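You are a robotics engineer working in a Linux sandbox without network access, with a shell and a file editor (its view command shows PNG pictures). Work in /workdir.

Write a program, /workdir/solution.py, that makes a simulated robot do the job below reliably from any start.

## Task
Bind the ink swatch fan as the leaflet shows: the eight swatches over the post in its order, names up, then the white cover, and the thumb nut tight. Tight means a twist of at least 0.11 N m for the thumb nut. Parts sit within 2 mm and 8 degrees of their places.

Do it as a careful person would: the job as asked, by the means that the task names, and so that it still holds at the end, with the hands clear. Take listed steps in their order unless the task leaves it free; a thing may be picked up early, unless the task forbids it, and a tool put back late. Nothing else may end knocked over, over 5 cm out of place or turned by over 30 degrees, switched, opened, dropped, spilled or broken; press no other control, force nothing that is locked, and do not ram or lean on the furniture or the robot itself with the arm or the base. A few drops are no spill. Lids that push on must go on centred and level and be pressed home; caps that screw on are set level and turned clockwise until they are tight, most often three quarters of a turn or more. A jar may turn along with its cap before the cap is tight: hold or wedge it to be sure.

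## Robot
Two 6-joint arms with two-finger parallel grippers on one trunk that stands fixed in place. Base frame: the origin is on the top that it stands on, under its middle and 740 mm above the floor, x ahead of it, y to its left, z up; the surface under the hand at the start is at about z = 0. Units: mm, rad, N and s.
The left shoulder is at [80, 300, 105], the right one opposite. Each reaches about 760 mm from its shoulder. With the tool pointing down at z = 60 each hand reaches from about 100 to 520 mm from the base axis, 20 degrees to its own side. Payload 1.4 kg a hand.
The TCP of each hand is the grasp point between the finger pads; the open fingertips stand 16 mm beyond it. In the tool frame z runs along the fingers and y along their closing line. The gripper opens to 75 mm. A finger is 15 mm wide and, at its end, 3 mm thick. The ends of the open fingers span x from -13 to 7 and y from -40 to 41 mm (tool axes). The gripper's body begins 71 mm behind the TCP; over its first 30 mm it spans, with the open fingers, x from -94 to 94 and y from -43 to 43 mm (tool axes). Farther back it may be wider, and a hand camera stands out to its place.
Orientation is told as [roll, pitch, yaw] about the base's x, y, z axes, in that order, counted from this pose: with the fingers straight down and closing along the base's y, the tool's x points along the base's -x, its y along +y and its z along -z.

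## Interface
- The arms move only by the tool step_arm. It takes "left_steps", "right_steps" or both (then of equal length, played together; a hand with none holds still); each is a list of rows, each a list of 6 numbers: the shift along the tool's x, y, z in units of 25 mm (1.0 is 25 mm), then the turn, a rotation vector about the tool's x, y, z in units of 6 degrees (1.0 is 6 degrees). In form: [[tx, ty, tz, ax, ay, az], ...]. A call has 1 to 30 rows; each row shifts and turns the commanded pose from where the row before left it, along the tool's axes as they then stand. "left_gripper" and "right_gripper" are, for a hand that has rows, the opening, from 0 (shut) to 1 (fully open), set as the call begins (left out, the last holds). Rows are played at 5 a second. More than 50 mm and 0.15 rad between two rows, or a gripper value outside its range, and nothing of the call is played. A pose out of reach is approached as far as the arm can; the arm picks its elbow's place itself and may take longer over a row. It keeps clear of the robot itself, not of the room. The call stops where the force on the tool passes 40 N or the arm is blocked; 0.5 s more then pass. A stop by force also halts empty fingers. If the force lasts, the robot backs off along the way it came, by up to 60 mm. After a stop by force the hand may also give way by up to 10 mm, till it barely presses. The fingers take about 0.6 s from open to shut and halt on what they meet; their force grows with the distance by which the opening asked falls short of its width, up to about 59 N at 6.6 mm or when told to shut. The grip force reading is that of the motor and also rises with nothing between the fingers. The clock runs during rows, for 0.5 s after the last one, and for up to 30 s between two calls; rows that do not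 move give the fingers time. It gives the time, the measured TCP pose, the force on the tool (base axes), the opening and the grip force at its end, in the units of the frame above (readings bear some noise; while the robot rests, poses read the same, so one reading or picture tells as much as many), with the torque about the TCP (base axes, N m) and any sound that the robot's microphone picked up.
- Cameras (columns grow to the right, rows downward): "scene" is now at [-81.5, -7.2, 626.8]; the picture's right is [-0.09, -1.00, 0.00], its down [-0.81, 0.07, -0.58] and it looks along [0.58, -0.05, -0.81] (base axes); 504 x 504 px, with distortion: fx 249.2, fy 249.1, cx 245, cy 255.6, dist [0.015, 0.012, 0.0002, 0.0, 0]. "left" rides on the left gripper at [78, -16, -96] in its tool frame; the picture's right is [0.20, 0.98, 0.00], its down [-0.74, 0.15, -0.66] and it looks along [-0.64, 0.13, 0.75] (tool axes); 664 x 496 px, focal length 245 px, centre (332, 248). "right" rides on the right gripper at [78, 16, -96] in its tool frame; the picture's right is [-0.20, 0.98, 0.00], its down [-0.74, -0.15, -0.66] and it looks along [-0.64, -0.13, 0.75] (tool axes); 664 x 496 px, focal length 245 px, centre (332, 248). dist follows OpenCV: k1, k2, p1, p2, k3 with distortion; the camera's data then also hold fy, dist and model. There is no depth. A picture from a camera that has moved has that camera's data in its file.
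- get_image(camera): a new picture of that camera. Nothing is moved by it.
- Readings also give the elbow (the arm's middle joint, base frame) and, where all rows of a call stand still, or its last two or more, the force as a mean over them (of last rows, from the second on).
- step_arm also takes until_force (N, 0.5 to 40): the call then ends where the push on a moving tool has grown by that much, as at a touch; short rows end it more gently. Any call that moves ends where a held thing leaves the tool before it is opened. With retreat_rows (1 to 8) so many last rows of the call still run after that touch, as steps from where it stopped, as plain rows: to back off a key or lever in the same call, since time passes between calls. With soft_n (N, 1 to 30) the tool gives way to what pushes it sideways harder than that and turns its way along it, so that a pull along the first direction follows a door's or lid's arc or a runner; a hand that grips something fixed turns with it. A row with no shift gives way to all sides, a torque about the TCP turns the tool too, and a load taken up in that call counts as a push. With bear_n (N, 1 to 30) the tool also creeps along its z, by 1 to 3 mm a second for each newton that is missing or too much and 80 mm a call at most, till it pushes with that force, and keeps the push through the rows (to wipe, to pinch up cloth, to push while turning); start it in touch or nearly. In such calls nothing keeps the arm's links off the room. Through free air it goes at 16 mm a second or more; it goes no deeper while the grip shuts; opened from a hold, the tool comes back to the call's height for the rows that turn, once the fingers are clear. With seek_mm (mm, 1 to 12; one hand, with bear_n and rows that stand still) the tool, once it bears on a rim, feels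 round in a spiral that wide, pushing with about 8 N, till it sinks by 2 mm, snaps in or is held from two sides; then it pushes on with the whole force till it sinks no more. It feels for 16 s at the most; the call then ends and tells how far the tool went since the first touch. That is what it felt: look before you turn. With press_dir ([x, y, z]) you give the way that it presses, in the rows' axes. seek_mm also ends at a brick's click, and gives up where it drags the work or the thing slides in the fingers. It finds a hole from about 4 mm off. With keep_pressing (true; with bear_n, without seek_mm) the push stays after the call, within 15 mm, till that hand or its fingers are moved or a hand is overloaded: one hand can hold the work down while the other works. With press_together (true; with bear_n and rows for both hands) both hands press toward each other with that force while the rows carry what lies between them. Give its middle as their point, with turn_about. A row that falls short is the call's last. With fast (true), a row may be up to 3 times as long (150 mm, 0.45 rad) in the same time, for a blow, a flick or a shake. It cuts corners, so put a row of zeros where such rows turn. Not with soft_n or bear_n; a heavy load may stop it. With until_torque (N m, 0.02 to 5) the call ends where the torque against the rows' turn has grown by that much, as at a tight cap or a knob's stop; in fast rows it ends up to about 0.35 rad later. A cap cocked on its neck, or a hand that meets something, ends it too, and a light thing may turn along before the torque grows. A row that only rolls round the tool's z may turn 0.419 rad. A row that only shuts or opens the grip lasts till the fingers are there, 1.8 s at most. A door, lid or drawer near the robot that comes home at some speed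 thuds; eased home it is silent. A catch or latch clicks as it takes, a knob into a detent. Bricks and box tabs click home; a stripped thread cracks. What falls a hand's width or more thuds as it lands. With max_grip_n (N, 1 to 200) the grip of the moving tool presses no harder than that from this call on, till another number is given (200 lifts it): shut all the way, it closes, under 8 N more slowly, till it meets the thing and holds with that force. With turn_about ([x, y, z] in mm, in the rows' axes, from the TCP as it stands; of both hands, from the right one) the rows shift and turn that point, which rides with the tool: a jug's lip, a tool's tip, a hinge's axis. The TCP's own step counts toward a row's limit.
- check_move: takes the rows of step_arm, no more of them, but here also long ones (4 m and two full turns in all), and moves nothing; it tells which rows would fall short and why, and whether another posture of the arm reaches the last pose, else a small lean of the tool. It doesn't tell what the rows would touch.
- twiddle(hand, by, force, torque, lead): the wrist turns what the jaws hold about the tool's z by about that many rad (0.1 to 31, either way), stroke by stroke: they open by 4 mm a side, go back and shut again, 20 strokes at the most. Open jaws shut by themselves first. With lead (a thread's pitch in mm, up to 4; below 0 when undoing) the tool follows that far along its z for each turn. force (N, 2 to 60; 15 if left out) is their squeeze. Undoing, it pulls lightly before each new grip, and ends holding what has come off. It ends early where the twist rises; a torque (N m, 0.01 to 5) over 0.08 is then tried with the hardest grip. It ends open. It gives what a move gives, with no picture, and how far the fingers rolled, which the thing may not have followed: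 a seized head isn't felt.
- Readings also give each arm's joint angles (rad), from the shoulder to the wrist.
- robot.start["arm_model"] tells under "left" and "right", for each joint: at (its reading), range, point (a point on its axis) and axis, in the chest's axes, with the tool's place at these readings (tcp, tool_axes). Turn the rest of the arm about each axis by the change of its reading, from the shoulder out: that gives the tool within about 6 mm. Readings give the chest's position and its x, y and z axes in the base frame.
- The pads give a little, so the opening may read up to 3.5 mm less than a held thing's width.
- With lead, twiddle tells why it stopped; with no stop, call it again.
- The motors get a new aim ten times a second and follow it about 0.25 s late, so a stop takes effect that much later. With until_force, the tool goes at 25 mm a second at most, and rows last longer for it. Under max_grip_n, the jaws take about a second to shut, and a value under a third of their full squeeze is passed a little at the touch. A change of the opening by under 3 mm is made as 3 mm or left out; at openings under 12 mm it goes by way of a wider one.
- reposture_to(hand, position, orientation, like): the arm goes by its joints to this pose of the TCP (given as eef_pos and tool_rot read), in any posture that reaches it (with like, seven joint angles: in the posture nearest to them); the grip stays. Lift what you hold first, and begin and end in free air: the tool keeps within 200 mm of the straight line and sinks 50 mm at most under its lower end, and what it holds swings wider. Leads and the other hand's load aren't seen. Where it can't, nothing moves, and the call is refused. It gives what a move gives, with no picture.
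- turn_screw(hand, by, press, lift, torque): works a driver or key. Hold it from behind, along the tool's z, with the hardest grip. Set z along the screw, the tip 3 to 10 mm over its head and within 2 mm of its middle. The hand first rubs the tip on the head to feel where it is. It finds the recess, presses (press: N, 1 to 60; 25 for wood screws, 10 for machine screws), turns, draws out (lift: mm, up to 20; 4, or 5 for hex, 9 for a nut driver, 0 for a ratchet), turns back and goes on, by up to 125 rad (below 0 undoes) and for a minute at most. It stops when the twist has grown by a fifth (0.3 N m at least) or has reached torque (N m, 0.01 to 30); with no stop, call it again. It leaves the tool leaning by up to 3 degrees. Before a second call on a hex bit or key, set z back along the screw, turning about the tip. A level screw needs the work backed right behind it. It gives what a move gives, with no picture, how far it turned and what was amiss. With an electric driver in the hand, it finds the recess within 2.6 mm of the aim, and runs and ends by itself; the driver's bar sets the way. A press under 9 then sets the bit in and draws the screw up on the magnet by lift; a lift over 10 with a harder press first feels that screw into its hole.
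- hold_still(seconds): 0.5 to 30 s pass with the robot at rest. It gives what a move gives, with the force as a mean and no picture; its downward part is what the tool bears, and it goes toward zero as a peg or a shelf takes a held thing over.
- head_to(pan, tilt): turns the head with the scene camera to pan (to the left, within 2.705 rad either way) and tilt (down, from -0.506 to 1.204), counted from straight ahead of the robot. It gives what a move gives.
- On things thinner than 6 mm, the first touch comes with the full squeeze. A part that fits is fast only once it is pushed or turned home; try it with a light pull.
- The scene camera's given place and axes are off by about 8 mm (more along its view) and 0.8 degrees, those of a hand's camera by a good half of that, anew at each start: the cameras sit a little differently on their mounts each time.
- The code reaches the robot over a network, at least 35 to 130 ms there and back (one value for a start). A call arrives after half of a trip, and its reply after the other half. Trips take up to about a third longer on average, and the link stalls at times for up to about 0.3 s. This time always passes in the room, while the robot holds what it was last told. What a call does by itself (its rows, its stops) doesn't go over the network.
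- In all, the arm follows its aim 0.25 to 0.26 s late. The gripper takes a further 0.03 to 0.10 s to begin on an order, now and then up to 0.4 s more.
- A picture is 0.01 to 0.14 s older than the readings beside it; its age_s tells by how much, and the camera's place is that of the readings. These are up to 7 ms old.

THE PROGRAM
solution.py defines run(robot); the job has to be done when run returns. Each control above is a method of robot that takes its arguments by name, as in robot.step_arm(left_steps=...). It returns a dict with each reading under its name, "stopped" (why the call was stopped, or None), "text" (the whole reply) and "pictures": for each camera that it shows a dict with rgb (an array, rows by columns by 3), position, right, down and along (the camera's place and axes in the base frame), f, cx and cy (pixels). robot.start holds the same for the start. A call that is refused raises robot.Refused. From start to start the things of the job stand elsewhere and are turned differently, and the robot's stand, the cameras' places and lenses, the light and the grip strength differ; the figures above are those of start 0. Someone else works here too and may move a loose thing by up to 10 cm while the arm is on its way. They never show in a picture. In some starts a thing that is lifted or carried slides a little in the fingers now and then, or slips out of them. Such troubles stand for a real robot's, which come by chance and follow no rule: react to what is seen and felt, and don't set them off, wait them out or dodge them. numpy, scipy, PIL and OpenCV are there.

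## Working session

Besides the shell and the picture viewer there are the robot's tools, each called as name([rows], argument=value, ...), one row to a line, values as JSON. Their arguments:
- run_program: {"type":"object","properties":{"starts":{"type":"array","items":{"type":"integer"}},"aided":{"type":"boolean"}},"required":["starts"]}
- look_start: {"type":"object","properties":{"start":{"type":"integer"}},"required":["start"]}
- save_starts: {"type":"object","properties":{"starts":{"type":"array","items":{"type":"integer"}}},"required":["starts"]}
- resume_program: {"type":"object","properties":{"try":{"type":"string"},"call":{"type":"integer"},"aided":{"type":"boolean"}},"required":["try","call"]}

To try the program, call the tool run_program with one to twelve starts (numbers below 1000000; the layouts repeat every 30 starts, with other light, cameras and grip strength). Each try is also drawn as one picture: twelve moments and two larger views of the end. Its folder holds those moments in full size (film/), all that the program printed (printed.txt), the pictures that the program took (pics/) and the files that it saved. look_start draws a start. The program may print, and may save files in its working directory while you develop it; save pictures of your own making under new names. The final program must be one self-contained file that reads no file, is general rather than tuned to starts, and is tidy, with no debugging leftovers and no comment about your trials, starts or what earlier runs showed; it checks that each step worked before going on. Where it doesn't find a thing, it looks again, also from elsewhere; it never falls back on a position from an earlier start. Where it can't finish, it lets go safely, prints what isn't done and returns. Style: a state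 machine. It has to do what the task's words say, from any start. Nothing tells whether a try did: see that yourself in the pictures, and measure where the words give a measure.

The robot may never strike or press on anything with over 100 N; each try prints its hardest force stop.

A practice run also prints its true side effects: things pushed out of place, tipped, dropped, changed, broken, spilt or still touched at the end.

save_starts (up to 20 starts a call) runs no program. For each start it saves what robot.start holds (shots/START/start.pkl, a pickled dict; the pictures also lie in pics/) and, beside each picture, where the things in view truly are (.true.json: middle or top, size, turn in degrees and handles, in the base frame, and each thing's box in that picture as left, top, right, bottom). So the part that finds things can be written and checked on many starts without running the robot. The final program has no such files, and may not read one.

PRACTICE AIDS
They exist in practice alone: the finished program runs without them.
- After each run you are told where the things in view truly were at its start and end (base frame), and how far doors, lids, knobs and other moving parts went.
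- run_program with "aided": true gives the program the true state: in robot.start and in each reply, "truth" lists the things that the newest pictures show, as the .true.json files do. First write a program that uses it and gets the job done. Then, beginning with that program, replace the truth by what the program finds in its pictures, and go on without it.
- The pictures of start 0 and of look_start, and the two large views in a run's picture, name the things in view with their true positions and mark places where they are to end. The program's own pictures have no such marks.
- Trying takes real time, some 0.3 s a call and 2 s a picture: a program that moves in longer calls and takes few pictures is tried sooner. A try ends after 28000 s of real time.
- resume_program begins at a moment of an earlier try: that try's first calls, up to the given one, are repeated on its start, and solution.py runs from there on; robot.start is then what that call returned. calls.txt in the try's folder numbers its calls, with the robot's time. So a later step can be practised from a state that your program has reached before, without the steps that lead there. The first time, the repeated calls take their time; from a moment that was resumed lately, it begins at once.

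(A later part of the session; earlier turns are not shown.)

```bash
cd /workdir; cat dev/p.sh dev/q.sh dev/f.sh; cat dev/x22.py; dev/p.sh 025_start60 | tail -60 | cut -c1-220
```

```text
#!/bin/bash
# p.sh run : printed without the 'see' lines
grep -v '   see \|STATE' /workdir/runs/$1*/log.txt | tr -s ' ' | sed 's/\[ /[/g; s/ \]/]/g'
#!/bin/bash
# q.sh run from to : log lines of a call range
awk -v a=$2 -v b=$3 '{n=substr($1,2)+0} n>=a && n<=b' /workdir/runs/$1/log.txt | tr -s ' ' | sed 's/\[ /[/g; s/ \]/]/g; s/np.float32//g' | cut -c1-${4:-190}
#!/bin/bash
# log from the last DROP/STOPPED on, without see/STATE lines; args: run lines width
L=/workdir/runs/$1/log.txt; n=$(grep -n -E " DROP |left the tool" $L | grep -v PRINT | tail -1 | cut -d: -f1)
tail -n +$n $L | grep -v -E " see | STATE | TEXT " | sed -E 's/ +/ /g; s/\[ /[/g; s/ \]/]/g' | cut -c1-${3:-130} | head -${2:-25}
exec(open('dev/load.py').read())
r,a,b=sys.argv[1],int(sys.argv[2]),int(sys.argv[3])
calls,_=run_pictures(r)
for n in range(a,b+1):
    name,kw,rep=calls[n-1]
    if name=='step_arm':
        s='left' if 'left_steps' in kw else 'right'
        print(n,s,len(kw[s+'_steps']),rep[s+'_eef_pos'],rep[s+'_tool_rot'],rep[s+'_ft_force'],rep[s+'_elbow'],[l[:150] for l in rep['text'].split('\n') if not l.startswith(('left_','right_','chest','head','time'))])
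[491 915s] nut True 6.7 [0.42 -0.61 3.92]
[497 926s] stroke 3.6 [0.06, 0.02, 0.08, 0.06, 0.01] 22.6 [0.85 -0.41 23.22] idle 0.1
[501 936s] nut False 6.2 [0.18 -0.12 0.12]
[507 948s] stroke 3.6 [0.1, 0.04, 0.05, 0.08, 0.08] 22.3 [-0.49 -2.22 18.68] idle 0.07
[511 957s] nut False 5.6 [-0.08 0.25 1.81]
[517 969s] stroke 3.6 [0.05, 0.0, 0.06, 0.03, 0.03] 22.3 [-0.12 -2.81 19.99] idle 0.08
[521 978s] nut False 5.0 [0.04 0.81 0.55]
[527 990s] stroke 3.6 [0.06, 0.06, 0.09, 0.08, 0.08] 22.3 [-0.61 -2.19 17.67] idle 0.06
[531 1000s] nut False 4.4 [0.24 0.62 -0.46]
[537 1011s] stroke 3.6 [0.08, 0.07, 0.07, 0.11, 0.09] 22.3 [-0.3 -0.25 15.74] idle 0.06
[541 1021s] nut False 3.9 [1.02 0.85 2.1]
[547 1033s] stroke 3.6 [0.09, 0.06, 0.05, 0.08, 0.04] 22.6 [0.63 1.62 18.63] idle 0.06
[551 1042s] nut True 5.2 [-0.11 -1.01 -1.7]
[557 1054s] stroke 3.6 [0.1, 0.09, 0.05, 0.07, 0.05] 22.6 [0.57 -0.62 11.55] idle 0.06
[561 1064s] nut False 4.6 [-0.28 0.1 -0.13]
[567 1076s] stroke 3.6 [0.08, 0.07, 0.04, 0.04, 0.05] 22.6 [0.44 -1.29 15.85] idle 0.06
[571 1085s] nut False 4.0 [-0.2 0.33 0.42]
[577 1097s] stroke 3.6 [0.1, 0.06, 0.08, 0.09, 0.09] 22.6 [-1.22 -0.78 14.06] idle 0.06
[581 1107s] nut False 3.5 [-1.3 -1.05 -2.32]
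[587 1119s] stroke 3.6 [0.06, 0.04, 0.08, 0.13, 0.39] 22.6 [1.9 -1.53 14.71] idle 0.06
[591 1128s] nut False 2.9 [-0.89 -0.2 -0.88]
[593 1133s] stroke 3.6 [0.29] 22.9 [2.77 -0.83 15.62] idle 0.06
[597 1138s] nut False 2.8 [-0.16 0.54 0.74]
[599 1143s] stroke 3.6 [0.32] 22.9 [0.57 1.98 16.82] idle 0.06
[603 1148s] nut False 2.7 [0.49 1.18 2.38]
[605 1152s] stroke 3.6 [0.29] 22.9 [1.29 1.44 15.84] idle 0.06
[609 1157s] nut False 2.6 [-0.11 -0.18 -1.78]
[611 1162s] stroke 3.6 [0.39] 23.2 [1.03 1.34 14.37] idle 0.06
[615 1167s] nut False 2.5 [0.8 0.37 0.43]
[617 1171s] stroke 3.6 [0.34] 22.9 [0.83 1.43 15.63] idle 0.06
[621 1176s] nut False 2.4 [0.5 1.25 0.06]
[623 1181s] stroke 3.6 [0.3] 22.9 [0.63 1.55 15.26] idle 0.06
[627 1186s] nut False 2.3 [-0.17 -0.16 -1.57]
[629 1190s] stroke 3.6 [0.29] 23.2 [0.59 1.49 15.27] idle 0.06
[633 1196s] nut False 2.2 [-0.03 -0.66 -0.14]
[635 1200s] stroke 3.6 [0.11] 21.7 [-1.08 4.86 15.12] idle 0.06
[639 1205s] nut False 2.1 [0.02 -0.53 0.42]
[641 1210s] stroke 3.6 [0.4] 23.2 [0.82 1.16 16.24] idle 0.06
[645 1215s] nut False 2.0 [-0.01 0.29 0.07]
[647 1219s] stroke 3.6 [0.34] 22.9 [0.8 1.43 15.78] idle 0.06
[651 1224s] nut False 1.9 [-0.92 -0.69 -0.73]
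[653 1229s] stroke 3.6 [0.36] 23.2 [0.75 1.55 16.09] idle 0.06
[657 1234s] nut False 1.8 [0.56 0.12 0.76]
[659 1238s] stroke 3.6 [0.33] 23.2 [0.39 1.66 15.33] idle 0.06
[663 1243s] nut False 1.7 [0.25 0.81 1.54]
[665 1248s] stroke 3.6 [0.43] 23.2 [1.12 0.76 16.22] idle 0.06
[669 1253s] nut False 1.6 [-0.03 0.06 -0.55]
[671 1258s] stroke 3.6 [0.32] 23.2 [0.87 1.68 14.38] idle 0.06
[675 1263s] nut False 1.5 [0.74 0.7 0.37]
[677 1268s] stroke 3.6 [0.15] 22.0 [-0.91 4.67 13.28] idle 0.06
[681 1273s] nut False 1.4 [0.12 0.37 -0.56]
[683 1277s] stroke 3.6 [0.32] 23.2 [1.4 0.65 14.61] idle 0.06
[687 1282s] nut False 1.3 [-0.78 0.16 -1.03]
[689 1287s] stroke 3.6 [0.39] 23.2 [1.1 0.96 14.34] idle 0.06
[693 1292s] nut False 1.2 [0.02 0.03 -0.23]
[695 1297s] stroke 3.6 [0.54] 23.2 [2.02 -0.2 15.11] idle 0.06
[699 1302s] nut False 1.1 [-0.93 -0.15 -1.14]
[701 1307s] stroke 3.6 [0.28] 22.6 [15.31 -0.16 18.79] idle 0.06
[705 1312s] nut False 1.0 [-0.22 1.09 0.25]
[708 1321s] PRINT Not done: the nut is on the post, but not known to be tight.
```

```bash
cd /workdir; dev/p.sh 025_start60 | grep -n -E "DROP|PRINT|STOPPED" | cut -c1-200; dev/q.sh 025_start60 415 492 200; ls runs/025_start60 runs/025_start60/film
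```

```text
16:[25 51s] DROP red [-0.42 0.25 47.12] 91
17:[27 56s] PRINT thread: test drop
24:[43 86s] DROP orange [3.62 72.71 67.37] 45
25:[45 90s] PRINT lay_out: test drop
38:[80 155s] DROP yellow [30.63 -144.16 71.65] 165
39:[82 159s] PRINT lay_out: test drop
57:[134 253s] DROP green [4.07 -1.18 67.56] 90
58:[136 257s] PRINT thread: test drop
75:[181 345s] DROP blue [-70.84 -107.42 70.79] 18
76:[183 349s] PRINT lay_out: test drop
94:[232 435s] DROP purple [34.17 171.63 61.04] -41
95:[234 439s] PRINT lay_out: test drop
113:[290 547s] DROP brown [-60.98 -15.56 70.84] 128
114:[292 551s] PRINT lay_out: test drop
132:[343 648s] DROP grey [-77.54 1.34 36.69] 91
133:[345 652s] PRINT lay_out: test drop
146:[378 708s] DROP cover [42.26 91.02 71.27] 135
147:[380 712s] PRINT thread: test drop
165:[432 809s] DROP nut [-0.85 45.7 56.79] 46
166:[434 811s] PRINT thread: test drop
239:[708 1321s] PRINT Not done: the nut is on the post, but not known to be tight.
[416 779s] see l [-0. 0.1 -0.1 -0. 0. 0.1] n2 [218 248] boa80/81 blo47/57 bar91/110 gre0/0 (99, 110, True, 1.0) 
[416 779s] lowered [-0.6 0.29] [-0.8 0.3 1.6 -0. 0. -0.2] [-0.5, -0.2, 2.6]
[418 782s] STATE confirm cover
[419 782s] see l [-1.4 -0.8 -0.4 0.2 -0. -0.1] n2 [306 437] boa103/103 blo47/73 bar69/89 gre40/110 nut47/62 
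[419 782s] accept 97 110 1.0 False [-0.06 -0.18 0.01] [-0. -0. -0.83]
[419 782s] rival (102, np.float64(2.0))
[419 782s] bound [-0.1 -0.2 19. 0. 0. -0.8]
[419 782s] STATE locate nut
[419 782s] STATE plan nut
[419 782s] plan nut right 0 0 14.0 False None
[419 782s] STATE pick nut
[422 792s] see r [0.3 5.2 4.2 0.6 -0.7 -0.2] n1 [185 202] boa64/64 bar59/76 nut62/62 
[424 794s] see r [0.3 0.3 0.5 0.1 -0.1 0.] n1 [177 194] boa56/56 bar63/76 nut58/62 
[426 797s] grip 1 22.9 23.1 [-0.7 0.1 -2. 0. 0.3 0.2]
[428 798s] see r [0.1 1. -1. -0. -0. 0.1] n2 [122 141] boa61/61 bar61/80 (52, 62, True, 1.0) 
[428 798s] in hand [-0.78 -0.14 6.]
[428 798s] STATE thread nut
[430 804s] see r [0.3 -1.1 0.4 -0.2 0. 0.] n1 [394 422] boa88/88 blo37/37 bar185/212 cov84/85 (51, 62, True, 1.0) 
[432 809s] DROP nut [-0.85 45.7 56.79] 46
[434 811s] PRINT thread: test drop
[434 811s] STATE recover nut
[437 814s] see r [0.2 0.5 -0.9 0. -0.1 -0.1] n2 [356 420] boa86/86 blo37/37 bar176/211 cov57/86 (53, 62, True, 1.0) 
[437 814s] STATE thread nut
[439 817s] see r [0.1 -0.5 0.5 -0.1 -0. 0.] n2 [322 406] boa80/80 blo37/37 bar171/205 cov34/84 (57, 62, True, 1.0) 
[443 824s] see r [0.1 -0.3 0.6 -0. 0. -0.] n2 [304 360] boa66/66 blo34/38 bar158/180 cov46/76 (60, 62, True, 1.0) 
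[443 824s] touch [-0.63 0.01 -1.34] aim [0. 0. 0.] 0.7 [3.4, 2.6, 4.7] [-1.21 -0.18 1.63]
[446 830s] see r [0. 0.1 0. -0. 0. 0.] n2 [301 359] boa65/65 blo34/38 bar158/180 cov44/76 (58, 62, True, 1.0) 
[446 830s] touch [-0.88 -0.31 -1.21] aim [0.5 0.34 -0.8] 1.2 [2.6, 1.8, 5.4] [-1.12 -0.13 1.4]
[450 837s] see r [-0. 0.1 0.3 0. -0. -0.] n2 [311 369] boa68/68 blo38/38 bar161/187 cov44/76 (57, 62, True, 1.0) 
[450 837s] touch [0.72 1.18 -0.6] aim [0.66 0.45 -1.04] 0.7 [2.8, 2.6, 5.9] [-0.98 -0.14 1.17]
[453 843s] see r [0.1 -0.5 -0.1 0. 0. -0.] n1 [339 372] boa69/69 blo38/38 bar165/189 cov67/76 (58, 62, True, 1.0) 
[453 843s] touch [2.24 1.34 -1.8] aim [0.5 0.34 -0.78] 2.6 [2.3, 1.6, 6.0] [-1.5 -0.25 1.06]
[457 850s] see r [-0.1 0.1 0.3 0. 0. 0.1] n2 [311 383] boa80/80 blo34/38 bar161/189 cov36/76 (59, 62, True, 1.0) 
[457 850s] touch [0.26 1.7 -0.71] aim [0.67 0.59 -1.39] 0.8 [2.1, 2.9, 8.0] [-1.72 -0.22 1.12]
[461 858s] see r [0.2 -0.2 0. -0. 0. -0.1] n2 [315 381] boa79/79 blo37/39 bar156/186 cov43/77 (59, 62, True, 1.0) 
[461 858s] touch [0.62 0.84 -1.21] aim [0.98 0.28 -0.98] 1.0 [0.3, 0.3, 5.1] [-1.81 -0.28 1.09]
[466 868s] see r [-0.4 -0.1 -0.2 0. 0. -0.] n1 [346 383] boa82/82 blo37/39 bar156/185 cov71/77 (61, 62, True, 1.0) 
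[466 868s] touch [0.13 1. -1.16] aim [0.71 0.99 -1.12] 1.7 [1.7, 0.6, 2.4] [-1.84 -0.32 0.91]
[469 873s] see r [-0.1 0.6 0. 0. 0. 0.1] n2 [309 382] boa81/81 blo36/39 bar152/185 cov40/77 (60, 62, True, 1.0) 
[469 873s] touch [0.82 0.42 -0.82] aim [0.65 0.17 -1.14] 1.3 [1.5, 2.0, 5.3] [-1.83 -0.33 0.78]
[472 879s] see r [0. -0.3 0.2 -0.1 0. -0.] n2 [310 388] boa81/81 blo36/39 bar158/188 cov35/80 (61, 62, True, 1.0) 
[472 879s] touch [1.56 1.11 -0.12] aim [1.29 0.73 -0.95] 0.8 [1.5, 0.7, 6.3] [-1.79 -0.28 0.61]
[475 884s] see r [-0.1 -0.1 0.1 0.1 -0. 0.] n2 [314 393] boa84/84 blo38/39 bar157/189 cov35/81 (61, 62, True, 1.0) 
[475 884s] touch [0.36 1.55 -0.18] aim [-0.2 0.49 -0.45] 0.7 [1.6, 0.9, 6.4] [-1.92 -0.28 0.64]
[479 892s] see r [-0.2 0.2 0.1 -0. 0. 0.1] n2 [299 395] boa82/83 blo38/40 bar152/191 cov27/81 (60, 62, True, 1.0) 
[479 892s] touch [0.12 -0.27 -0.21] aim [0.52 -0.43 -0.29] 0.7 [2.2, 1.3, 6.3] [-1.92 -0.27 0.57]
[482 898s] see r [0.2 -0.1 -0.6 0.1 0. -0.] n2 [337 387] boa78/79 blo39/40 bar165/191 cov55/77 (60, 62, True, 1.0) 
[482 898s] touch [1.09 0.94 -2.24] aim [0.43 0.83 -0.24] 1.5 [0.3, 0.7, 2.7] [-2.04 -0.22 0.57]
[482 898s] STATE start_nut nut
[483 899s] STATE turn_nut nut
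[486 904s] stroke 1.81 [0.08, 0.1, 0.1] 22.6 [0.77 -0.63 11.98] idle 0.1
[487 905s] STATE regrip nut
[491 915s] see r [0.3 -1.1 0.9 -0.1 -0. -0.] n2 [347 432] boa94/94 blo31/36 bar131/164 cov46/76 nut45/62 
[491 915s] nut True 6.7 [0.42 -0.61 3.92]
[492 917s] STATE turn_nut nut
runs/025_start60:
calls.txt
film
film.png
log.pkl
log.txt
o
pics
printed.txt
s
solution.py

runs/025_start60/film:
00_0s.png
01_39s.png
02_90s.png
03_131s.png
04_197s.png
05_311s.png
06_433s.png
07_670s.png
08_788s.png
09_921s.png
10_1133s.png
11_1321s.png
```

```bash
cd /workdir; cat dev/tile.py; python3 dev/tile.py view/t.png 3 0.8 $(for n in 430 437 443 453 466 482 491 501 551; do echo runs/025_start60/o/$n.jpg@330,130,1000,680; done)
```

```text
import sys,cv2,numpy as np
# usage: tile.py out cols scale files...
out,cols,sc=sys.argv[1],int(sys.argv[2]),float(sys.argv[3])
ims=[]
for f in sys.argv[4:]:
    crop=None
    if '@' in f: f,c=f.split('@'); crop=[int(x) for x in c.split(',')]
    im=cv2.imread(f)
    if crop: im=im[crop[1]:crop[3],crop[0]:crop[2]]
    im=cv2.resize(im,None,fx=sc,fy=sc,interpolation=cv2.INTER_CUBIC if sc>1 else cv2.INTER_AREA)
    cv2.putText(im,f.split('/')[-1][:-4],(3,14),0,0.5,(0,0,255),1); ims.append(im)
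H=max(i.shape[0] for i in ims);W=max(i.shape[1] for i in ims)
ims=[cv2.copyMakeBorder(i,0,H-i.shape[0],0,W-i.shape[1],0) for i in ims]
while len(ims)%cols: ims.append(np.zeros_like(ims[0]))
cv2.imwrite(out,np.vstack([np.hstack(ims[i:i+cols]) for i in range(0,len(ims),cols)]))
```

View /workdir/view/t.png

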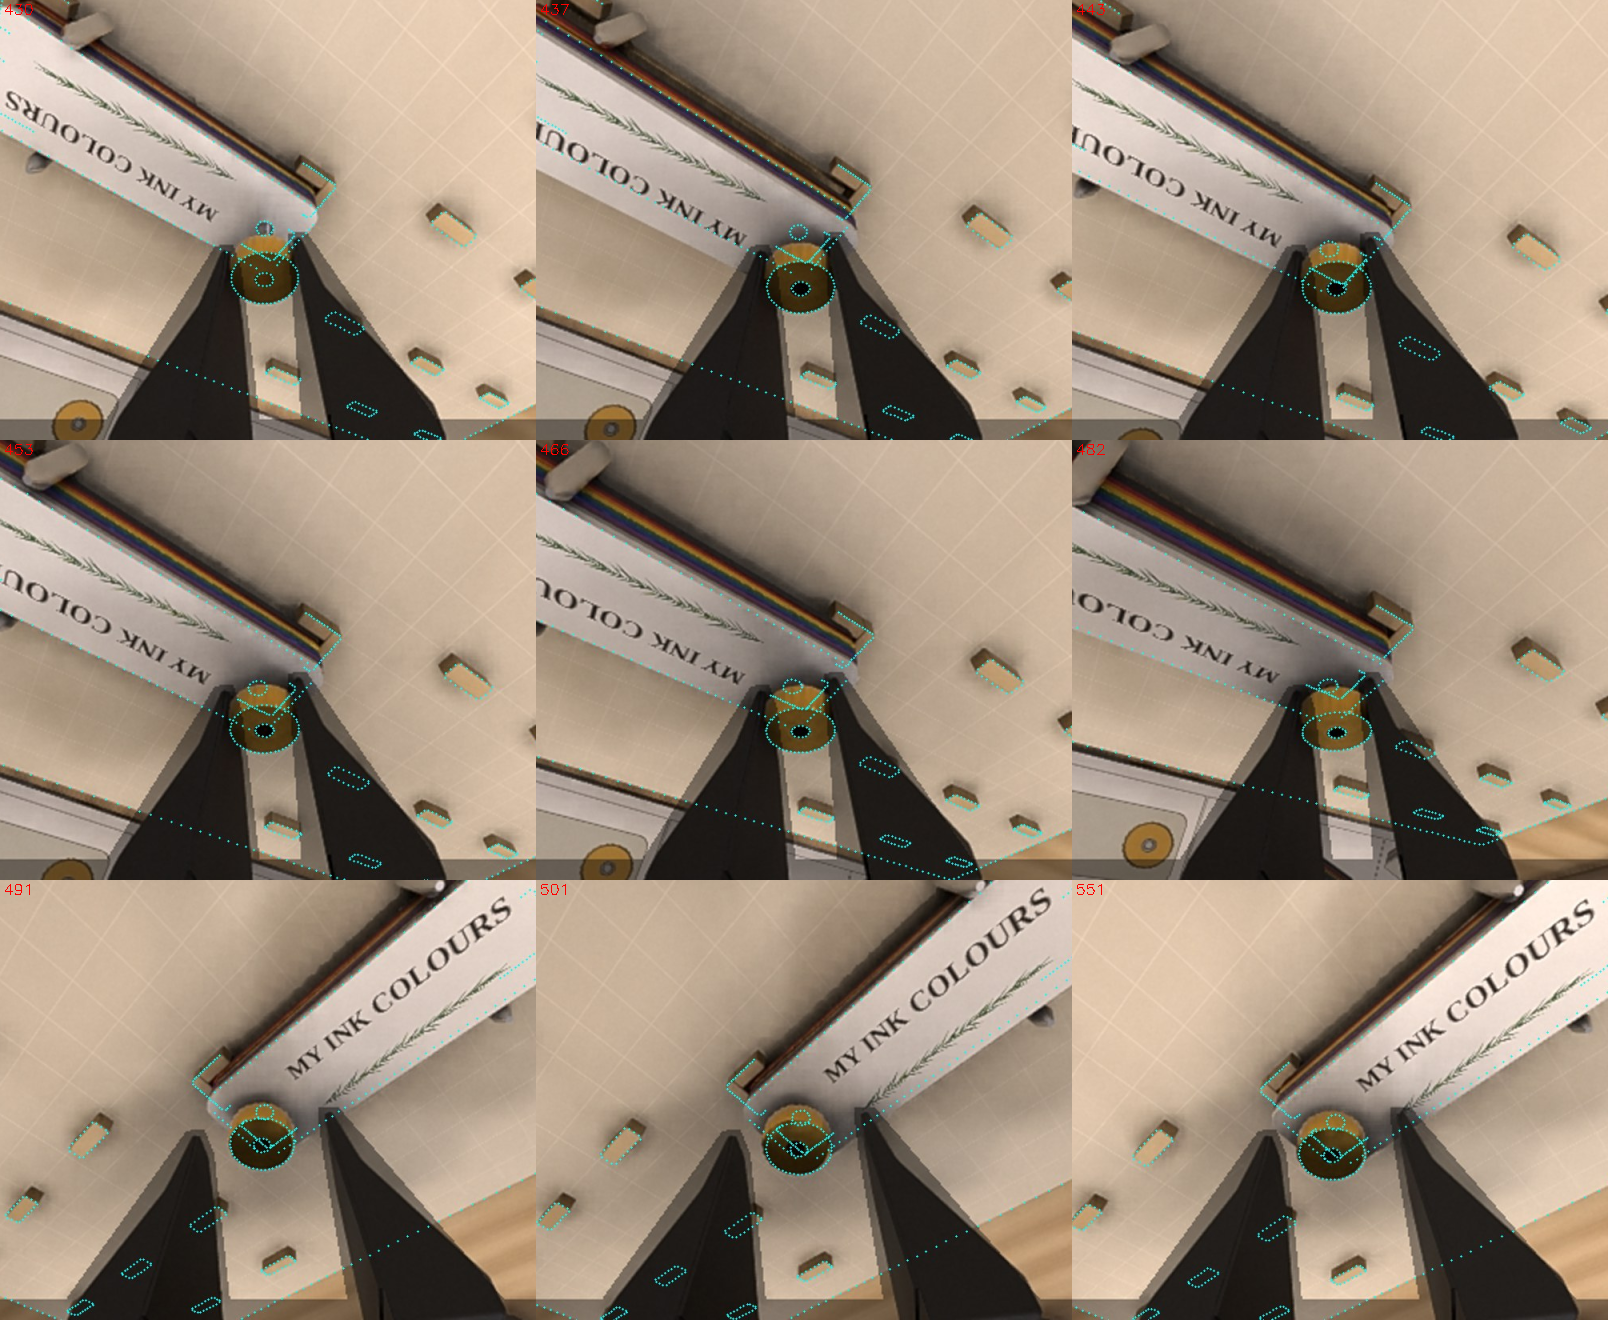

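```bash
cd /workdir; for s in 70 72 74; do echo == $s; dev/p.sh 025_start$s | grep -E "DROP|PRINT|STOPPED|bound" | cut -c1-150; done
```

```text
== 70
[24 47s] DROP red [-12.38 34.49 70.76] 118
[26 52s] PRINT thread: test drop
[56 109s] bound [-0.2 -0.1 2. 0. 0. 0.1]
[67 136s] DROP orange [-78.46 -4.15 33.06] 91
[69 141s] PRINT lay_out: test drop
[95 186s] bound [0.4 -1.2 4. 0. 0. 0.4]
[120 239s] DROP yellow [-55.55 -2.93 68.2] 119
[122 243s] PRINT thread: test drop
[147 291s] bound [0.5 -1.2 6. 0. 0. 0.3]
[156 310s] DROP green [-78.58 -0.23 32.99] 90
[158 314s] PRINT lay_out: test drop
[185 367s] bound [0.6 -0.3 8. 0. 0. -0.1]
[195 389s] DROP blue [-68.78 -101.9 72.42] 17
[197 393s] PRINT lay_out: test drop
[236 460s] bound [0.1 -0.3 10. 0. 0. 0.2]
[247 484s] DROP purple [-89.82 0.91 27.69] -180
[249 489s] PRINT lay_out: test drop
[276 546s] bound [-0.4 -1.2 12. 0. 0. 0.1]
[301 598s] DROP brown [-72.73 -4.85 69.49] 127
[303 603s] PRINT thread: test drop
[330 654s] bound [-0.3 -1. 14. 0. 0. -0.]
[339 671s] DROP grey [-63.95 93.88 71.6] 50
[341 676s] PRINT lay_out: test drop
[366 715s] bound [-0.6 0.9 16. 0. 0. 0.]
[375 734s] DROP cover [11.19 23.24 72.3] 102
[377 738s] PRINT thread: test drop
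[410 808s] PRINT pick: the cover part isn't as it was in the fingers
[414 815s] STOPPED step_arm stopped in row 8 (right hand): the held thing left the tool; the commanded pose is now the measured one
[414 815s] PRINT lay_out: stopped in row 8 (right hand): the held thing left the tool; the commanded pose is now the measured one
[457 883s] bound [0.4 -0.4 19. 0. 0. 0.4]
[470 912s] DROP nut [0.56 45.32 56.56] 54
[472 914s] PRINT thread: test drop
[615 1240s] PRINT search: the left hand fell short of its pose
[635 1293s] PRINT search: the left hand fell short of its pose
[655 1346s] PRINT search: the left hand fell short of its pose
[675 1399s] PRINT search: the left hand fell short of its pose
[677 1405s] PRINT Not done: these parts are not on the post: nut
== 72
[22 42s] DROP red [-29.93 63.98 71.39] 142
[24 47s] PRINT thread: test drop
[62 104s] bound [-0.2 -0.6 2. 0. 0. 0.2]
[74 130s] PRINT pick: the hand doesn't get to the orange part
[85 149s] DROP orange [-70.09 3.9 54.37] 91
[87 153s] PRINT lay_out: test drop
[116 205s] bound [0.4 -0.3 4. 0. 0. 0.2]
[141 256s] DROP yellow [-51.64 1.11 69.07] 110
[143 261s] PRINT thread: test drop
[159 295s] PRINT pick: the yellow part isn't as it was in the fingers
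[175 319s] PRINT pick: the yellow part isn't as it was in the fingers
[176 321s] STOPPED step_arm stopped in row 1 (left hand): the held thing left the tool; the commanded pose is now the measured one
[176 321s] PRINT recover: stopped in row 1 (left hand): the held thing left the tool; the commanded pose is now the measured one
[202 371s] bound [0.3 -0.3 6. 0. 0. 0.5]
[211 388s] DROP green [-74.86 133.08 71.46] 137
[213 392s] PRINT lay_out: test drop
[250 445s] bound [0.3 -0.6 8. 0. 0. 0.2]
[260 468s] DROP blue [-76.87 -8.91 71.54] 85
[262 472s] PRINT lay_out: test drop
[286 513s] bound [-0.2 -0.2 10. 0. 0. 0.4]
[295 529s] DROP purple [61.76 266.07 65.93] 1
[297 533s] PRINT lay_out: test drop
[336 600s] bound [0.2 0.1 12. 0. 0. 0.1]
[346 623s] DROP brown [-20.49 -48.72 69.71] 143
[348 627s] PRINT lay_out: test drop
[361 657s] STOPPED step_arm stopped in row 4 (left hand): the held thing left the tool; the commanded pose is now the measured one
[361 657s] PRINT pick: stopped in row 4 (left hand): the held thing left the tool; the commanded pose is now the measured one
[554 1058s] PRINT Not done: these parts are not on the post: brown, grey, cover, nut
== 74
[22 46s] DROP red [0.49 -0.87 60.36] 90
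[24 50s] PRINT thread: test drop
[52 101s] bound [0.3 0.1 2. 0. 0. -0.4]
[74 146s] DROP orange [-82.28 2.26 13.14] 60
[76 150s] PRINT pick: test drop
[99 189s] bound [0.1 -0.6 4. 0. 0. 0.1]
[112 217s] STOPPED step_arm stopped in row 29 (left hand): the held thing left the tool; the commanded pose is now the measured one
[112 217s] PRINT lay_out: stopped in row 29 (left hand): the held thing left the tool; the commanded pose is now the measured one
[182 360s] PRINT pick: the yellow part isn't as it was in the fingers
[198 394s] PRINT pick: the yellow part isn't as it was in the fingers
[216 430s] PRINT pick: the yellow part isn't as it was in the fingers
[254 506s] PRINT Not done: these parts are not on the post: yellow, green, blue, purple, brown, grey, cover, nut
```

```bash
cd /workdir; dev/q.sh 025_start70 466 500 200; echo; dev/q.sh 025_start72 141 202 200
```

```text
[466 901s] see r [1. 1.3 -0.5 -0.1 -0.1 0.3] n2 [123 140] boa54/54 bar69/86 (49, 62, False, 1.0) 
[466 901s] in hand [0.82 -0.26 7.53]
[466 901s] STATE thread nut
[468 906s] see r [0.5 -0.3 -0. -0.1 0.1 -0.1] n2 [324 362] boa101/101 blo22/25 bar121/153 cov80/83 (48, 62, False, 1.0) 
[470 912s] DROP nut [0.56 45.32 56.56] 54
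[472 914s] PRINT thread: test drop
[472 914s] STATE recover nut
[475 916s] see r [-1.4 1.5 -0.1 0.1 -0.1 0.2] n2 [284 372] boa103/103 blo19/22 bar122/153 cov40/94 (55, 62, True, 1.0) 
[475 916s] STATE thread nut
[477 919s] see r [1.1 -1.1 0.2 0. 0. -0.2] n2 [273 344] boa93/93 blo20/25 bar124/149 cov36/77 (55, 62, True, 1.0) 
[482 929s] see r [0.3 -0.2 0.4 -0.1 0. 0.] n2 [263 314] boa85/85 blo24/26 bar107/126 cov47/77 (57, 62, True, 1.0) 
[482 929s] touch [-1.07 0.12 -0.89] aim [0. 0. 0.] 0.9 [2.3, 1.9, 4.3] [-0.11 -0.23 3.8]
[486 937s] see r [-0.1 0.6 0. 0. -0. -0.] n2 [248 310] boa80/80 blo19/25 bar105/128 cov44/77 (56, 62, True, 1.0) 
[486 937s] touch [-0.18 1.36 -1.03] aim [0.28 0.26 -0.54] 0.6 [4.0, 3.8, 6.1] [-0.12 -0.21 3.71]
[489 943s] see r [0. 0.1 -0.2 -0. -0. 0.1] n2 [250 314] boa79/79 blo21/26 bar105/132 cov45/77 (55, 62, True, 1.0) 
[489 943s] touch [-0.04 0.13 -1.1] aim [0.43 0.38 -0.83] 0.7 [2.6, 2.8, 4.9] [-0.12 -0.19 3.68]
[494 953s] see r [-0.4 0.4 0.1 -0. 0.1 -0.1] n2 [251 312] boa85/85 blo18/24 bar102/126 cov46/77 (58, 62, True, 1.0) 
[494 953s] touch [-0.04 1.48 -1.16] aim [0.5 0.46 -0.99] 0.6 [1.7, 3.0, 5.2] [-0.25 -0.2 3.83]
[499 963s] see r [-0.5 0.4 -0.3 -0.1 -0. 0.1] n2 [253 311] boa84/84 blo20/24 bar103/126 cov46/77 (58, 62, True, 1.0) 
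[499 963s] touch [-0.29 0.64 -1.05] aim [0.32 0.47 -1.09] 0.6 [0.4, 1.2, 4.2] [-0.21 -0.2 3.79]

[141 256s] DROP yellow [-51.64 1.11 69.07] 110
[143 261s] PRINT thread: test drop
[143 261s] STATE recover yellow
[146 264s] STATE locate yellow
[149 275s] refit yellow (110, 110, array([-11.4, 1.3, -4.3, 2.3, 1.2, 0.5]))
[149 275s] see r [-1.3 3.7 0.2 -0.3 0.3 -0.1] n2 [647 734] boa94/112 blo51/79 bar67/82 ora54/60 gre93/96 blu42/42 pur17/19 bro102/110 gre77/84 cov50/50 {'blue': (None, 1.18), 'brown': (True, 0.88), 'y
[149 275s] STATE plan yellow
[149 275s] plan yellow left 0 0 14.0 False (array([241.23, -31.64, 12.]), 91)
[149 275s] STATE pick yellow
[152 287s] see l [-1.5 0.7 -0. 0.1 0. -0.2] n2 [455 529] boa95/96 blo47/51 bar40/51 ora55/64 blu41/51 bro35/44 nut43/62 yel99/110 {'blue': (None, 0.3), 'yellow': (True, 1.48)}
[154 290s] see l [0.5 0.1 -0.2 0. -0. 0.] n2 [357 414] boa68/68 blo48/51 bar20/36 ora47/60 blu36/43 bro28/28 nut9/18 yel101/110 {'blue': (None, 0.0), 'yellow': (True, 1.37)}
[156 294s] grip 1 36.5 21.8 [-1.4 0.8 -3.4 0.4 0. 0.2]
[158 295s] see l [-1.4 -0.6 -0.8 0.1 0.1 -0.1] n2 [259 292] boa86/86 blo39/43 bar20/30 ora47/51 blu28/28 bro0/0 nut39/54 (60, 110, False, 1.0) {'blue': (None, 0.0)}
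[159 295s] see l [-0.1 -0. 0.1 0. 0. -0.] n2 [260 294] boa86/86 blo38/43 bar20/31 ora46/51 blu28/28 bro0/0 nut42/55 (52, 110, False, 1.0) {'blue': (None, 0.0)}
[159 295s] PRINT pick: the yellow part isn't as it was in the fingers
[159 295s] STATE recover yellow
[162 299s] see l [-1. -0.7 0.3 0. -0.1 -0.1] n1 [293 319] boa111/111 blo45/50 bar19/23 ora32/34 blu39/39 bro0/0 nut47/62 (53, 110, False, 1.0) {'blue': (None, 0.2)}
[162 299s] STATE lay_out yellow
[164 303s] see l [2.9 0.6 0.2 0. -0.1 0.2] n2 [153 172] boa34/34 blo42/51 ora77/87 (74, 110, False, 0.98) 
[168 308s] refit yellow (110, 110, array([2.7, 1. , -0. , 0. , 0. , 0.8]))
[168 308s] see l [-0.2 -0.5 -0.9 -0.1 0. 0.1] n2 [244 273] boa42/42 blo50/65 bar4/6 ora76/85 blu62/63 bro10/12 {'yellow': (True, 1.47)}
[168 308s] laid True [2.7 1. 0. 0. 0. 0.8]
[168 308s] STATE locate yellow
[168 308s] STATE plan yellow
[168 308s] plan yellow left 0 40.0 14.0 False None
[168 308s] STATE pick yellow
[170 312s] see l [0.6 0.8 1.5 0. 0.1 0.] n1 [269 295] boa34/34 blo47/52 bar29/43 ora50/56 yel109/110 {'yellow': (True, 1.6)}
[172 314s] see l [0. 0.3 -0.2 0.1 -0.1 -0.1] n1 [251 274] boa28/28 blo48/52 bar22/31 ora44/53 yel109/110 {'yellow': (True, 1.51)}
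[174 318s] grip 1 37.5 20.8 [-0.6 0.4 2. -0.1 -0.1 0.1]
[175 319s] PRINT pick: the yellow part isn't as it was in the fingers
[175 319s] STATE recover yellow
[176 321s] STOPPED step_arm stopped in row 1 (left hand): the held thing left the tool; the commanded pose is now the measured one
[176 321s] PRINT recover: stopped in row 1 (left hand): the held thing left the tool; the commanded pose is now the measured one
[176 321s] STATE recover yellow
[179 324s] STATE locate yellow
[182 335s] refit yellow (109, 110, array([-0.7, 0.4, -0. , 0. , 0. , -0.8]))
[182 335s] see r [-1.2 0.8 -0.6 -0.1 0.1 0.] n1 [681 743] boa87/94 blo77/90 bar65/73 ora89/101 gre39/46 blu64/65 pur25/25 bro102/110 gre37/43 cov96/96 {'blue': (True, 0.93), 'brown': (True, 1.02), 'ye
[182 335s] STATE plan yellow
[182 335s] plan yellow left -8 40.0 14.0 False None
[182 335s] STATE pick yellow
[185 347s] see l [-0.3 0.3 0. 0.1 0. -0.1] n1 [295 323] boa37/37 blo50/53 bar31/41 ora51/56 blu26/26 yel100/110 {'yellow': (True, 1.53)}
[187 349s] see l [0.4 0.3 0.1 0. -0.1 -0.] n1 [251 278] boa31/31 blo47/52 bar21/33 ora44/52 yel108/110 {'yellow': (True, 1.5)}
[189 353s] grip 1 37.2 21.9 [-0.1 -0.6 2.4 0.1 -0.1 0.3]
[191 354s] see l [-1.1 -0.3 -0.6 0.1 -0.1 -0.] n1 [199 217] boa41/41 blo47/52 bar28/38 ora62/65 blu21/21 (100, 110, False, 1.0) 
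[191 354s] in hand [-38.22 0.2 21.98]
[191 354s] STATE thread yellow
[193 358s] see l [0.1 -0. 1.3 -0.2 -0.1 0.1] n2 [219 261] boa71/71 blo48/62 bar34/47 ora22/36 blu25/25 bro19/20 (101, 110, True, 1.0) 
[197 365s] see l [0. -0. 0.1 -0.1 0. -0.] n2 [223 255] boa61/61 blo51/62 bar21/38 ora14/16 blu34/34 bro42/44 (96, 110, True, 1.0) 
[197 365s] touch [0.04 0.17 -5.43] aim [0. 0. 0.] 0.2 [0.1, 0.4, 0.5] [-38.26 -0.04 21.52]
[197 365s] STATE lower yellow
[199 368s] see l [0.3 -0.2 0.1 0. -0. -0.1] n2 [146 180] boa54/54 blo53/77 bar23/33 ora0/0 blu16/16 (97, 110, True, 1.0) 
[199 368s] lowered [-0.15 1.26] [-0.1 1.2 1.4 0.5 -0. 0.] [-1.8, 2.5, 0.9]
[201 371s] STATE confirm yellow
[202 371s] see l [-1.1 -0.5 -0.6 0. 0. -0.] n2 [285 405] boa60/60 blo65/93 bar23/40 ora47/110 blu32/43 bro58/59 
[202 371s] accept 92 110 1.0 True [0.31 -0.34 0.01] [-0. -0. 0.5]
[202 371s] rival (98, np.float64(2.8))
[202 371s] bound [0.3 -0.3 6. 0. 0. 0.5]
[202 371s] STATE locate green
[202 371s] STATE plan green
[202 371s] plan green left 0 0 14.0 False (array([241.23, -31.64, 12.]), 91)
[202 371s] STATE pick green
```

```bash
cd /workdir; dev/q.sh 025_start72 336 440 220
```

```text
[336 600s] see l [-1.3 -1.2 -0.6 0.1 -0.2 -0.1] n2 [219 343] boa61/61 blo58/92 bar23/44 blu43/110 bro34/36 
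[336 600s] accept 61 110 1.0 True [0.24 0.13 0.] [-0. -0. 0.11]
[336 600s] rival (86, np.float64(5.1))
[336 600s] bound [0.2 0.1 12. 0. 0. 0.1]
[336 600s] STATE locate brown
[336 600s] STATE plan brown
[336 600s] plan brown right 0 20 14.0 False (array([241.23, -31.64, 12.]), 121)
[336 600s] STATE pick brown
[339 612s] see r [2.1 -3.8 1.8 0.3 -0.4 -0.1] n1 [340 369] boa65/65 blo44/50 bar23/36 pur54/54 bro102/102 nut52/62 {'brown': (True, 0.71)}
[341 614s] see r [-0.1 -0.6 0.3 0. -0.1 0.] n1 [338 358] boa51/51 blo45/50 bar31/37 pur48/48 bro110/110 nut53/62 {'brown': (True, 0.76)}
[343 618s] grip 1 37.2 20.3 [-0.9 -0.8 -2.7 -0.4 0.3 -0.1]
[345 619s] see r [0.5 -0.3 -0.6 -0.1 -0.2 -0.] n2 [243 270] boa62/62 blo45/50 bar30/41 pur55/55 nut51/62 (98, 110, True, 1.0) 
[345 619s] in hand [-21.42 0.05 7.93]
[345 619s] STATE lay_out brown
[346 623s] DROP brown [-20.49 -48.72 69.71] 143
[348 627s] PRINT lay_out: test drop
[348 627s] STATE recover brown
[351 631s] STATE locate brown
[353 636s] refit brown (107, 110, array([4.4, -33.8, -17.7, -16.8, 26.7, -17.]))
[353 636s] see r [-1.1 2. -0. -0.2 0.1 -0.] n1 [491 516] boa127/127 blo2/2 bar184/203 pur78/83 gre75/76 cov25/25 {'brown': (True, 1.13)}
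[353 636s] STATE plan brown
[353 636s] plan brown left -15 49 14.0 True (array([241.23, -31.64, 12.]), 91)
[353 636s] STATE pick brown
[356 648s] see l [0.4 0.7 -1.7 0.3 -0.1 0.] n1 [327 359] boa72/72 blo46/48 bar51/60 pur64/76 bro94/103 {'brown': (True, 0.39)}
[358 650s] see l [-0.3 -0.3 -0. -0.1 0. -0.1] n1 [311 339] boa67/71 blo42/48 bar35/40 pur66/75 bro101/105 {'brown': (True, 0.39)}
[360 654s] grip 1 36.2 21.4 [-1.3 -1.3 2. -0.2 0. 0.1]
[361 657s] STOPPED step_arm stopped in row 4 (left hand): the held thing left the tool; the commanded pose is now the measured one
[361 657s] PRINT pick: stopped in row 4 (left hand): the held thing left the tool; the commanded pose is now the measured one
[361 657s] STATE recover brown
[364 661s] STATE locate brown
[367 670s] refit brown (106, 110, array([-10.6, -10.1, -4.8, -16. , 27. , -14.8]))
[367 670s] see r [-0.2 -0.3 0.5 0.1 0. 0.1] n2 [546 614] boa132/132 blo25/38 bar166/206 pur60/64 nut41/49 gre107/110 cov15/15 {'brown': (False, 0.4)}
[367 670s] STATE plan brown
[367 670s] plan brown right 0 -20 14.0 False (array([241.23, -31.64, 12.]), 91)
[367 670s] STATE pick brown
[369 676s] see r [0.1 -0.8 0.1 0.2 -0.3 -0.1] n1 [237 261] boa48/48 blo23/35 bar56/68 bro110/110 {'brown': (False, 0.66)}
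[371 678s] see r [0.1 -0.7 0.2 -0.1 0. -0.1] n2 [219 244] boa40/40 blo20/29 bar52/65 bro107/110 {'brown': (False, 0.99)}
[373 682s] grip 1 37.2 21.3 [-0.3 -0.1 -1. -0.4 0.2 -0.3]
[375 684s] see r [0.5 1.3 -0.5 0.1 -0.1 0.1] n2 [124 147] boa51/51 blo15/20 bar58/76 (88, 110, True, 1.0) 
[375 684s] in hand [-20.2 -0.11 11.03]
[375 684s] STATE lay_out brown
[377 688s] see r [-1.4 -0.2 -0.8 -0.2 0.1 -0.2] n1 [141 145] boa34/34 blo47/49 pur60/62 (99, 110, True, 1.0) 
[381 692s] refit brown (105, 110, array([0.1, -0.6, 0. , 0. , 0. , 0.]))
[381 692s] see r [-0.5 1.5 -1. -0.4 -0.1 0.2] n2 [203 228] boa50/50 blo44/49 bar52/70 pur57/59 {'brown': (False, 0.77)}
[381 692s] laid True [0.1 -0.6 0. 0. 0. 0.]
[381 692s] STATE locate brown
[381 692s] STATE plan brown
[381 692s] plan brown left 0 40.0 14.0 False None
[381 692s] STATE pick brown
[384 705s] see l [0.7 0.1 0.5 0.1 -0.1 0.] n1 [264 291] boa33/33 blo49/52 bar27/39 pur49/57 bro106/110 {'brown': (False, 0.68)}
[386 707s] see l [0.6 0.2 -0.3 0.1 0. -0.] n2 [238 270] boa25/25 blo46/52 bar20/30 pur45/53 bro102/110 {'brown': (False, 0.41)}
[388 711s] grip 1 37.2 22.1 [-0.7 0.4 1.9 0.1 -0.1 0.2]
[390 712s] see l [-0.9 -0.9 -0.7 -0. -0.1 -0.1] n2 [166 193] boa35/35 blo47/52 bar30/42 pur54/64 (100, 110, False, 1.0) 
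[390 712s] in hand [-40.7 0.41 16.14]
[390 712s] STATE thread brown
[392 716s] see l [-0.2 0.5 2. -0.2 -0. 0.1] n2 [175 206] boa69/69 blo53/62 bar39/59 pur14/16 (92, 110, False, 1.0) 
[395 721s] see l [0.2 -0.2 -0.3 0.1 -0. 0.] n2 [151 179] boa64/64 blo47/59 bar28/44 pur12/12 (93, 110, False, 1.0) 
[395 721s] touch [0.32 0.04 -7.19] aim [0. 0. 0.] 0.3 [0.9, -0.7, 0.8] [-40.62 0.37 16.03]
[395 721s] STATE lower brown
[397 723s] see l [0.3 0.3 0. -0. 0.1 -0.1] n2 [134 160] boa61/61 blo44/56 bar29/43 pur0/0 (77, 110, False, 1.0) 
[397 723s] lowered [0.46 -0.63] [0.4 -0.6 0.5 0.2 -0.1 -0.1] [1.8, -2.1, 2.4]
[399 726s] STATE confirm brown
[400 726s] see l [-1.1 -0.4 -0.3 0.2 -0. -0.1] n2 [224 329] boa61/61 blo68/92 bar45/66 pur50/110 
[400 726s] accept 75 110 1.0 False [0.66 -1.26 0.01] [-0. -0. -0.02]
[404 739s] see r [0.8 -0.9 1.9 0.2 -0. -0.2] n2 [323 394] boa58/58 blo58/67 bar35/40 pur55/110 gre41/43 cov76/76 
[404 739s] accept 101 110 0.96875 False [0.57 -0.62 0.01] [0. -0. 0.04]
[408 752s] see l [-1.1 -0.4 -0.8 0.2 -0. 0.] n2 [312 431] boa106/106 blo62/93 bar45/60 pur49/110 nut50/62 
[408 752s] accept 78 110 1.0 False [0.58 -1.19 0.01] [-0. -0. 0.37]
[408 752s] STATE locate brown
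[410 757s] refit brown (92, 110, array([-0.1, -0.3, -12.9, -1.9, 1.8, 0.6]))
[410 757s] see l [-0.1 0.2 -0.2 0.1 -0. -0.] n2 [317 367] boa125/125 blo46/66 bar117/140 pur29/36 {'brown': (False, 0.0)}
[410 757s] STATE plan brown
[410 757s] plan brown left -8 40.0 14.0 False None
[410 757s] STATE pick brown
[412 762s] see l [1. 0.5 1.5 -0.1 -0.1 0.1] n2 [266 327] boa61/61 blo56/78 bar47/66 pur12/12 bro90/110 {'brown': (False, 0.0)}
[414 764s] see l [0.2 0.3 -0.2 0. 0.1 0.] n2 [243 297] boa54/54 blo61/72 bar35/49 pur12/12 bro81/110 {'brown': (False, 0.0)}
[416 767s] see l [-0.2 -0.1 0.2 0. -0.1 -0.] n2 [240 297] boa55/55 blo63/72 bar40/60 pur0/0 bro82/110 {'brown': (False, 0.0)}
[418 771s] grip 2 38.0 22.1 [-0.5 0.2 -5.1 0.3 -0. 0.2]
[420 772s] see l [-0.6 -0.9 -0.8 0.1 0. -0.2] n2 [166 218] boa67/67 blo48/60 bar44/62 pur7/29 (92, 110, True, 1.0) 
[420 772s] in hand [-42.21 0.12 14.62]
[420 772s] STATE thread brown
[422 775s] see l [0.4 0.8 0.7 -0. -0.1 0.2] n2 [167 221] boa67/67 blo48/62 bar38/63 pur14/29 (88, 110, True, 1.0) 
[425 781s] see l [-0.1 0. 1. -0. -0.1 -0.] n2 [160 207] boa68/68 blo52/62 bar32/52 pur8/25 (90, 110, True, 1.0) 
[425 781s] touch [1.33 -0.12 8.09] aim [0. 0. 0.] 0.8 [1.7, -2.0, 10.9] [-42.27 0.12 14.79]
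[430 791s] see l [1. 0.9 0.7 -0. -0.1 0.1] n2 [166 212] boa69/69 blo51/62 bar32/48 pur14/33 (96, 110, True, 1.0) 
[430 791s] touch [3.66 -1.34 7.39] aim [0. 0. 0.] 1.5 [3.2, -1.2, 13.9] [-42.82 0.24 15.32]
[435 800s] see l [-0.2 -0.8 -1.1 0. 0.1 -0.1] n2 [144 168] boa60/60 blo43/56 bar29/40 pur12/12 (82, 110, False, 1.0) 
[435 800s] touch [-0.85 1.7 -11.44] aim [0. 0. 0.] 0.4 [0.7, -0.1, 0.0] [-41.06 0.09 14.46]
[435 800s] STATE lower brown
[437 802s] see l [0.2 0.3 -0.3 -0.1 0.1 -0.] n2 [132 155] boa60/60 blo46/56 bar26/39 pur0/0 (77, 110, False, 1.0) 
[437 802s] lowered [-1. 2.09] [-0.8 2.1 3. 0.7 0.4 0.2] [-0.1, 0.2, 1.0]
[439 804s] STATE confirm brown
[440 804s] see l [-1.1 -0.5 -1.8 0.3 0.1 0.] n2 [234 328] boa58/58 blo54/78 bar61/82 pur61/110 
[440 804s] accept 88 110 1.0 False [-0.59 0.23 0.01] [-0. -0. -0.06]
```

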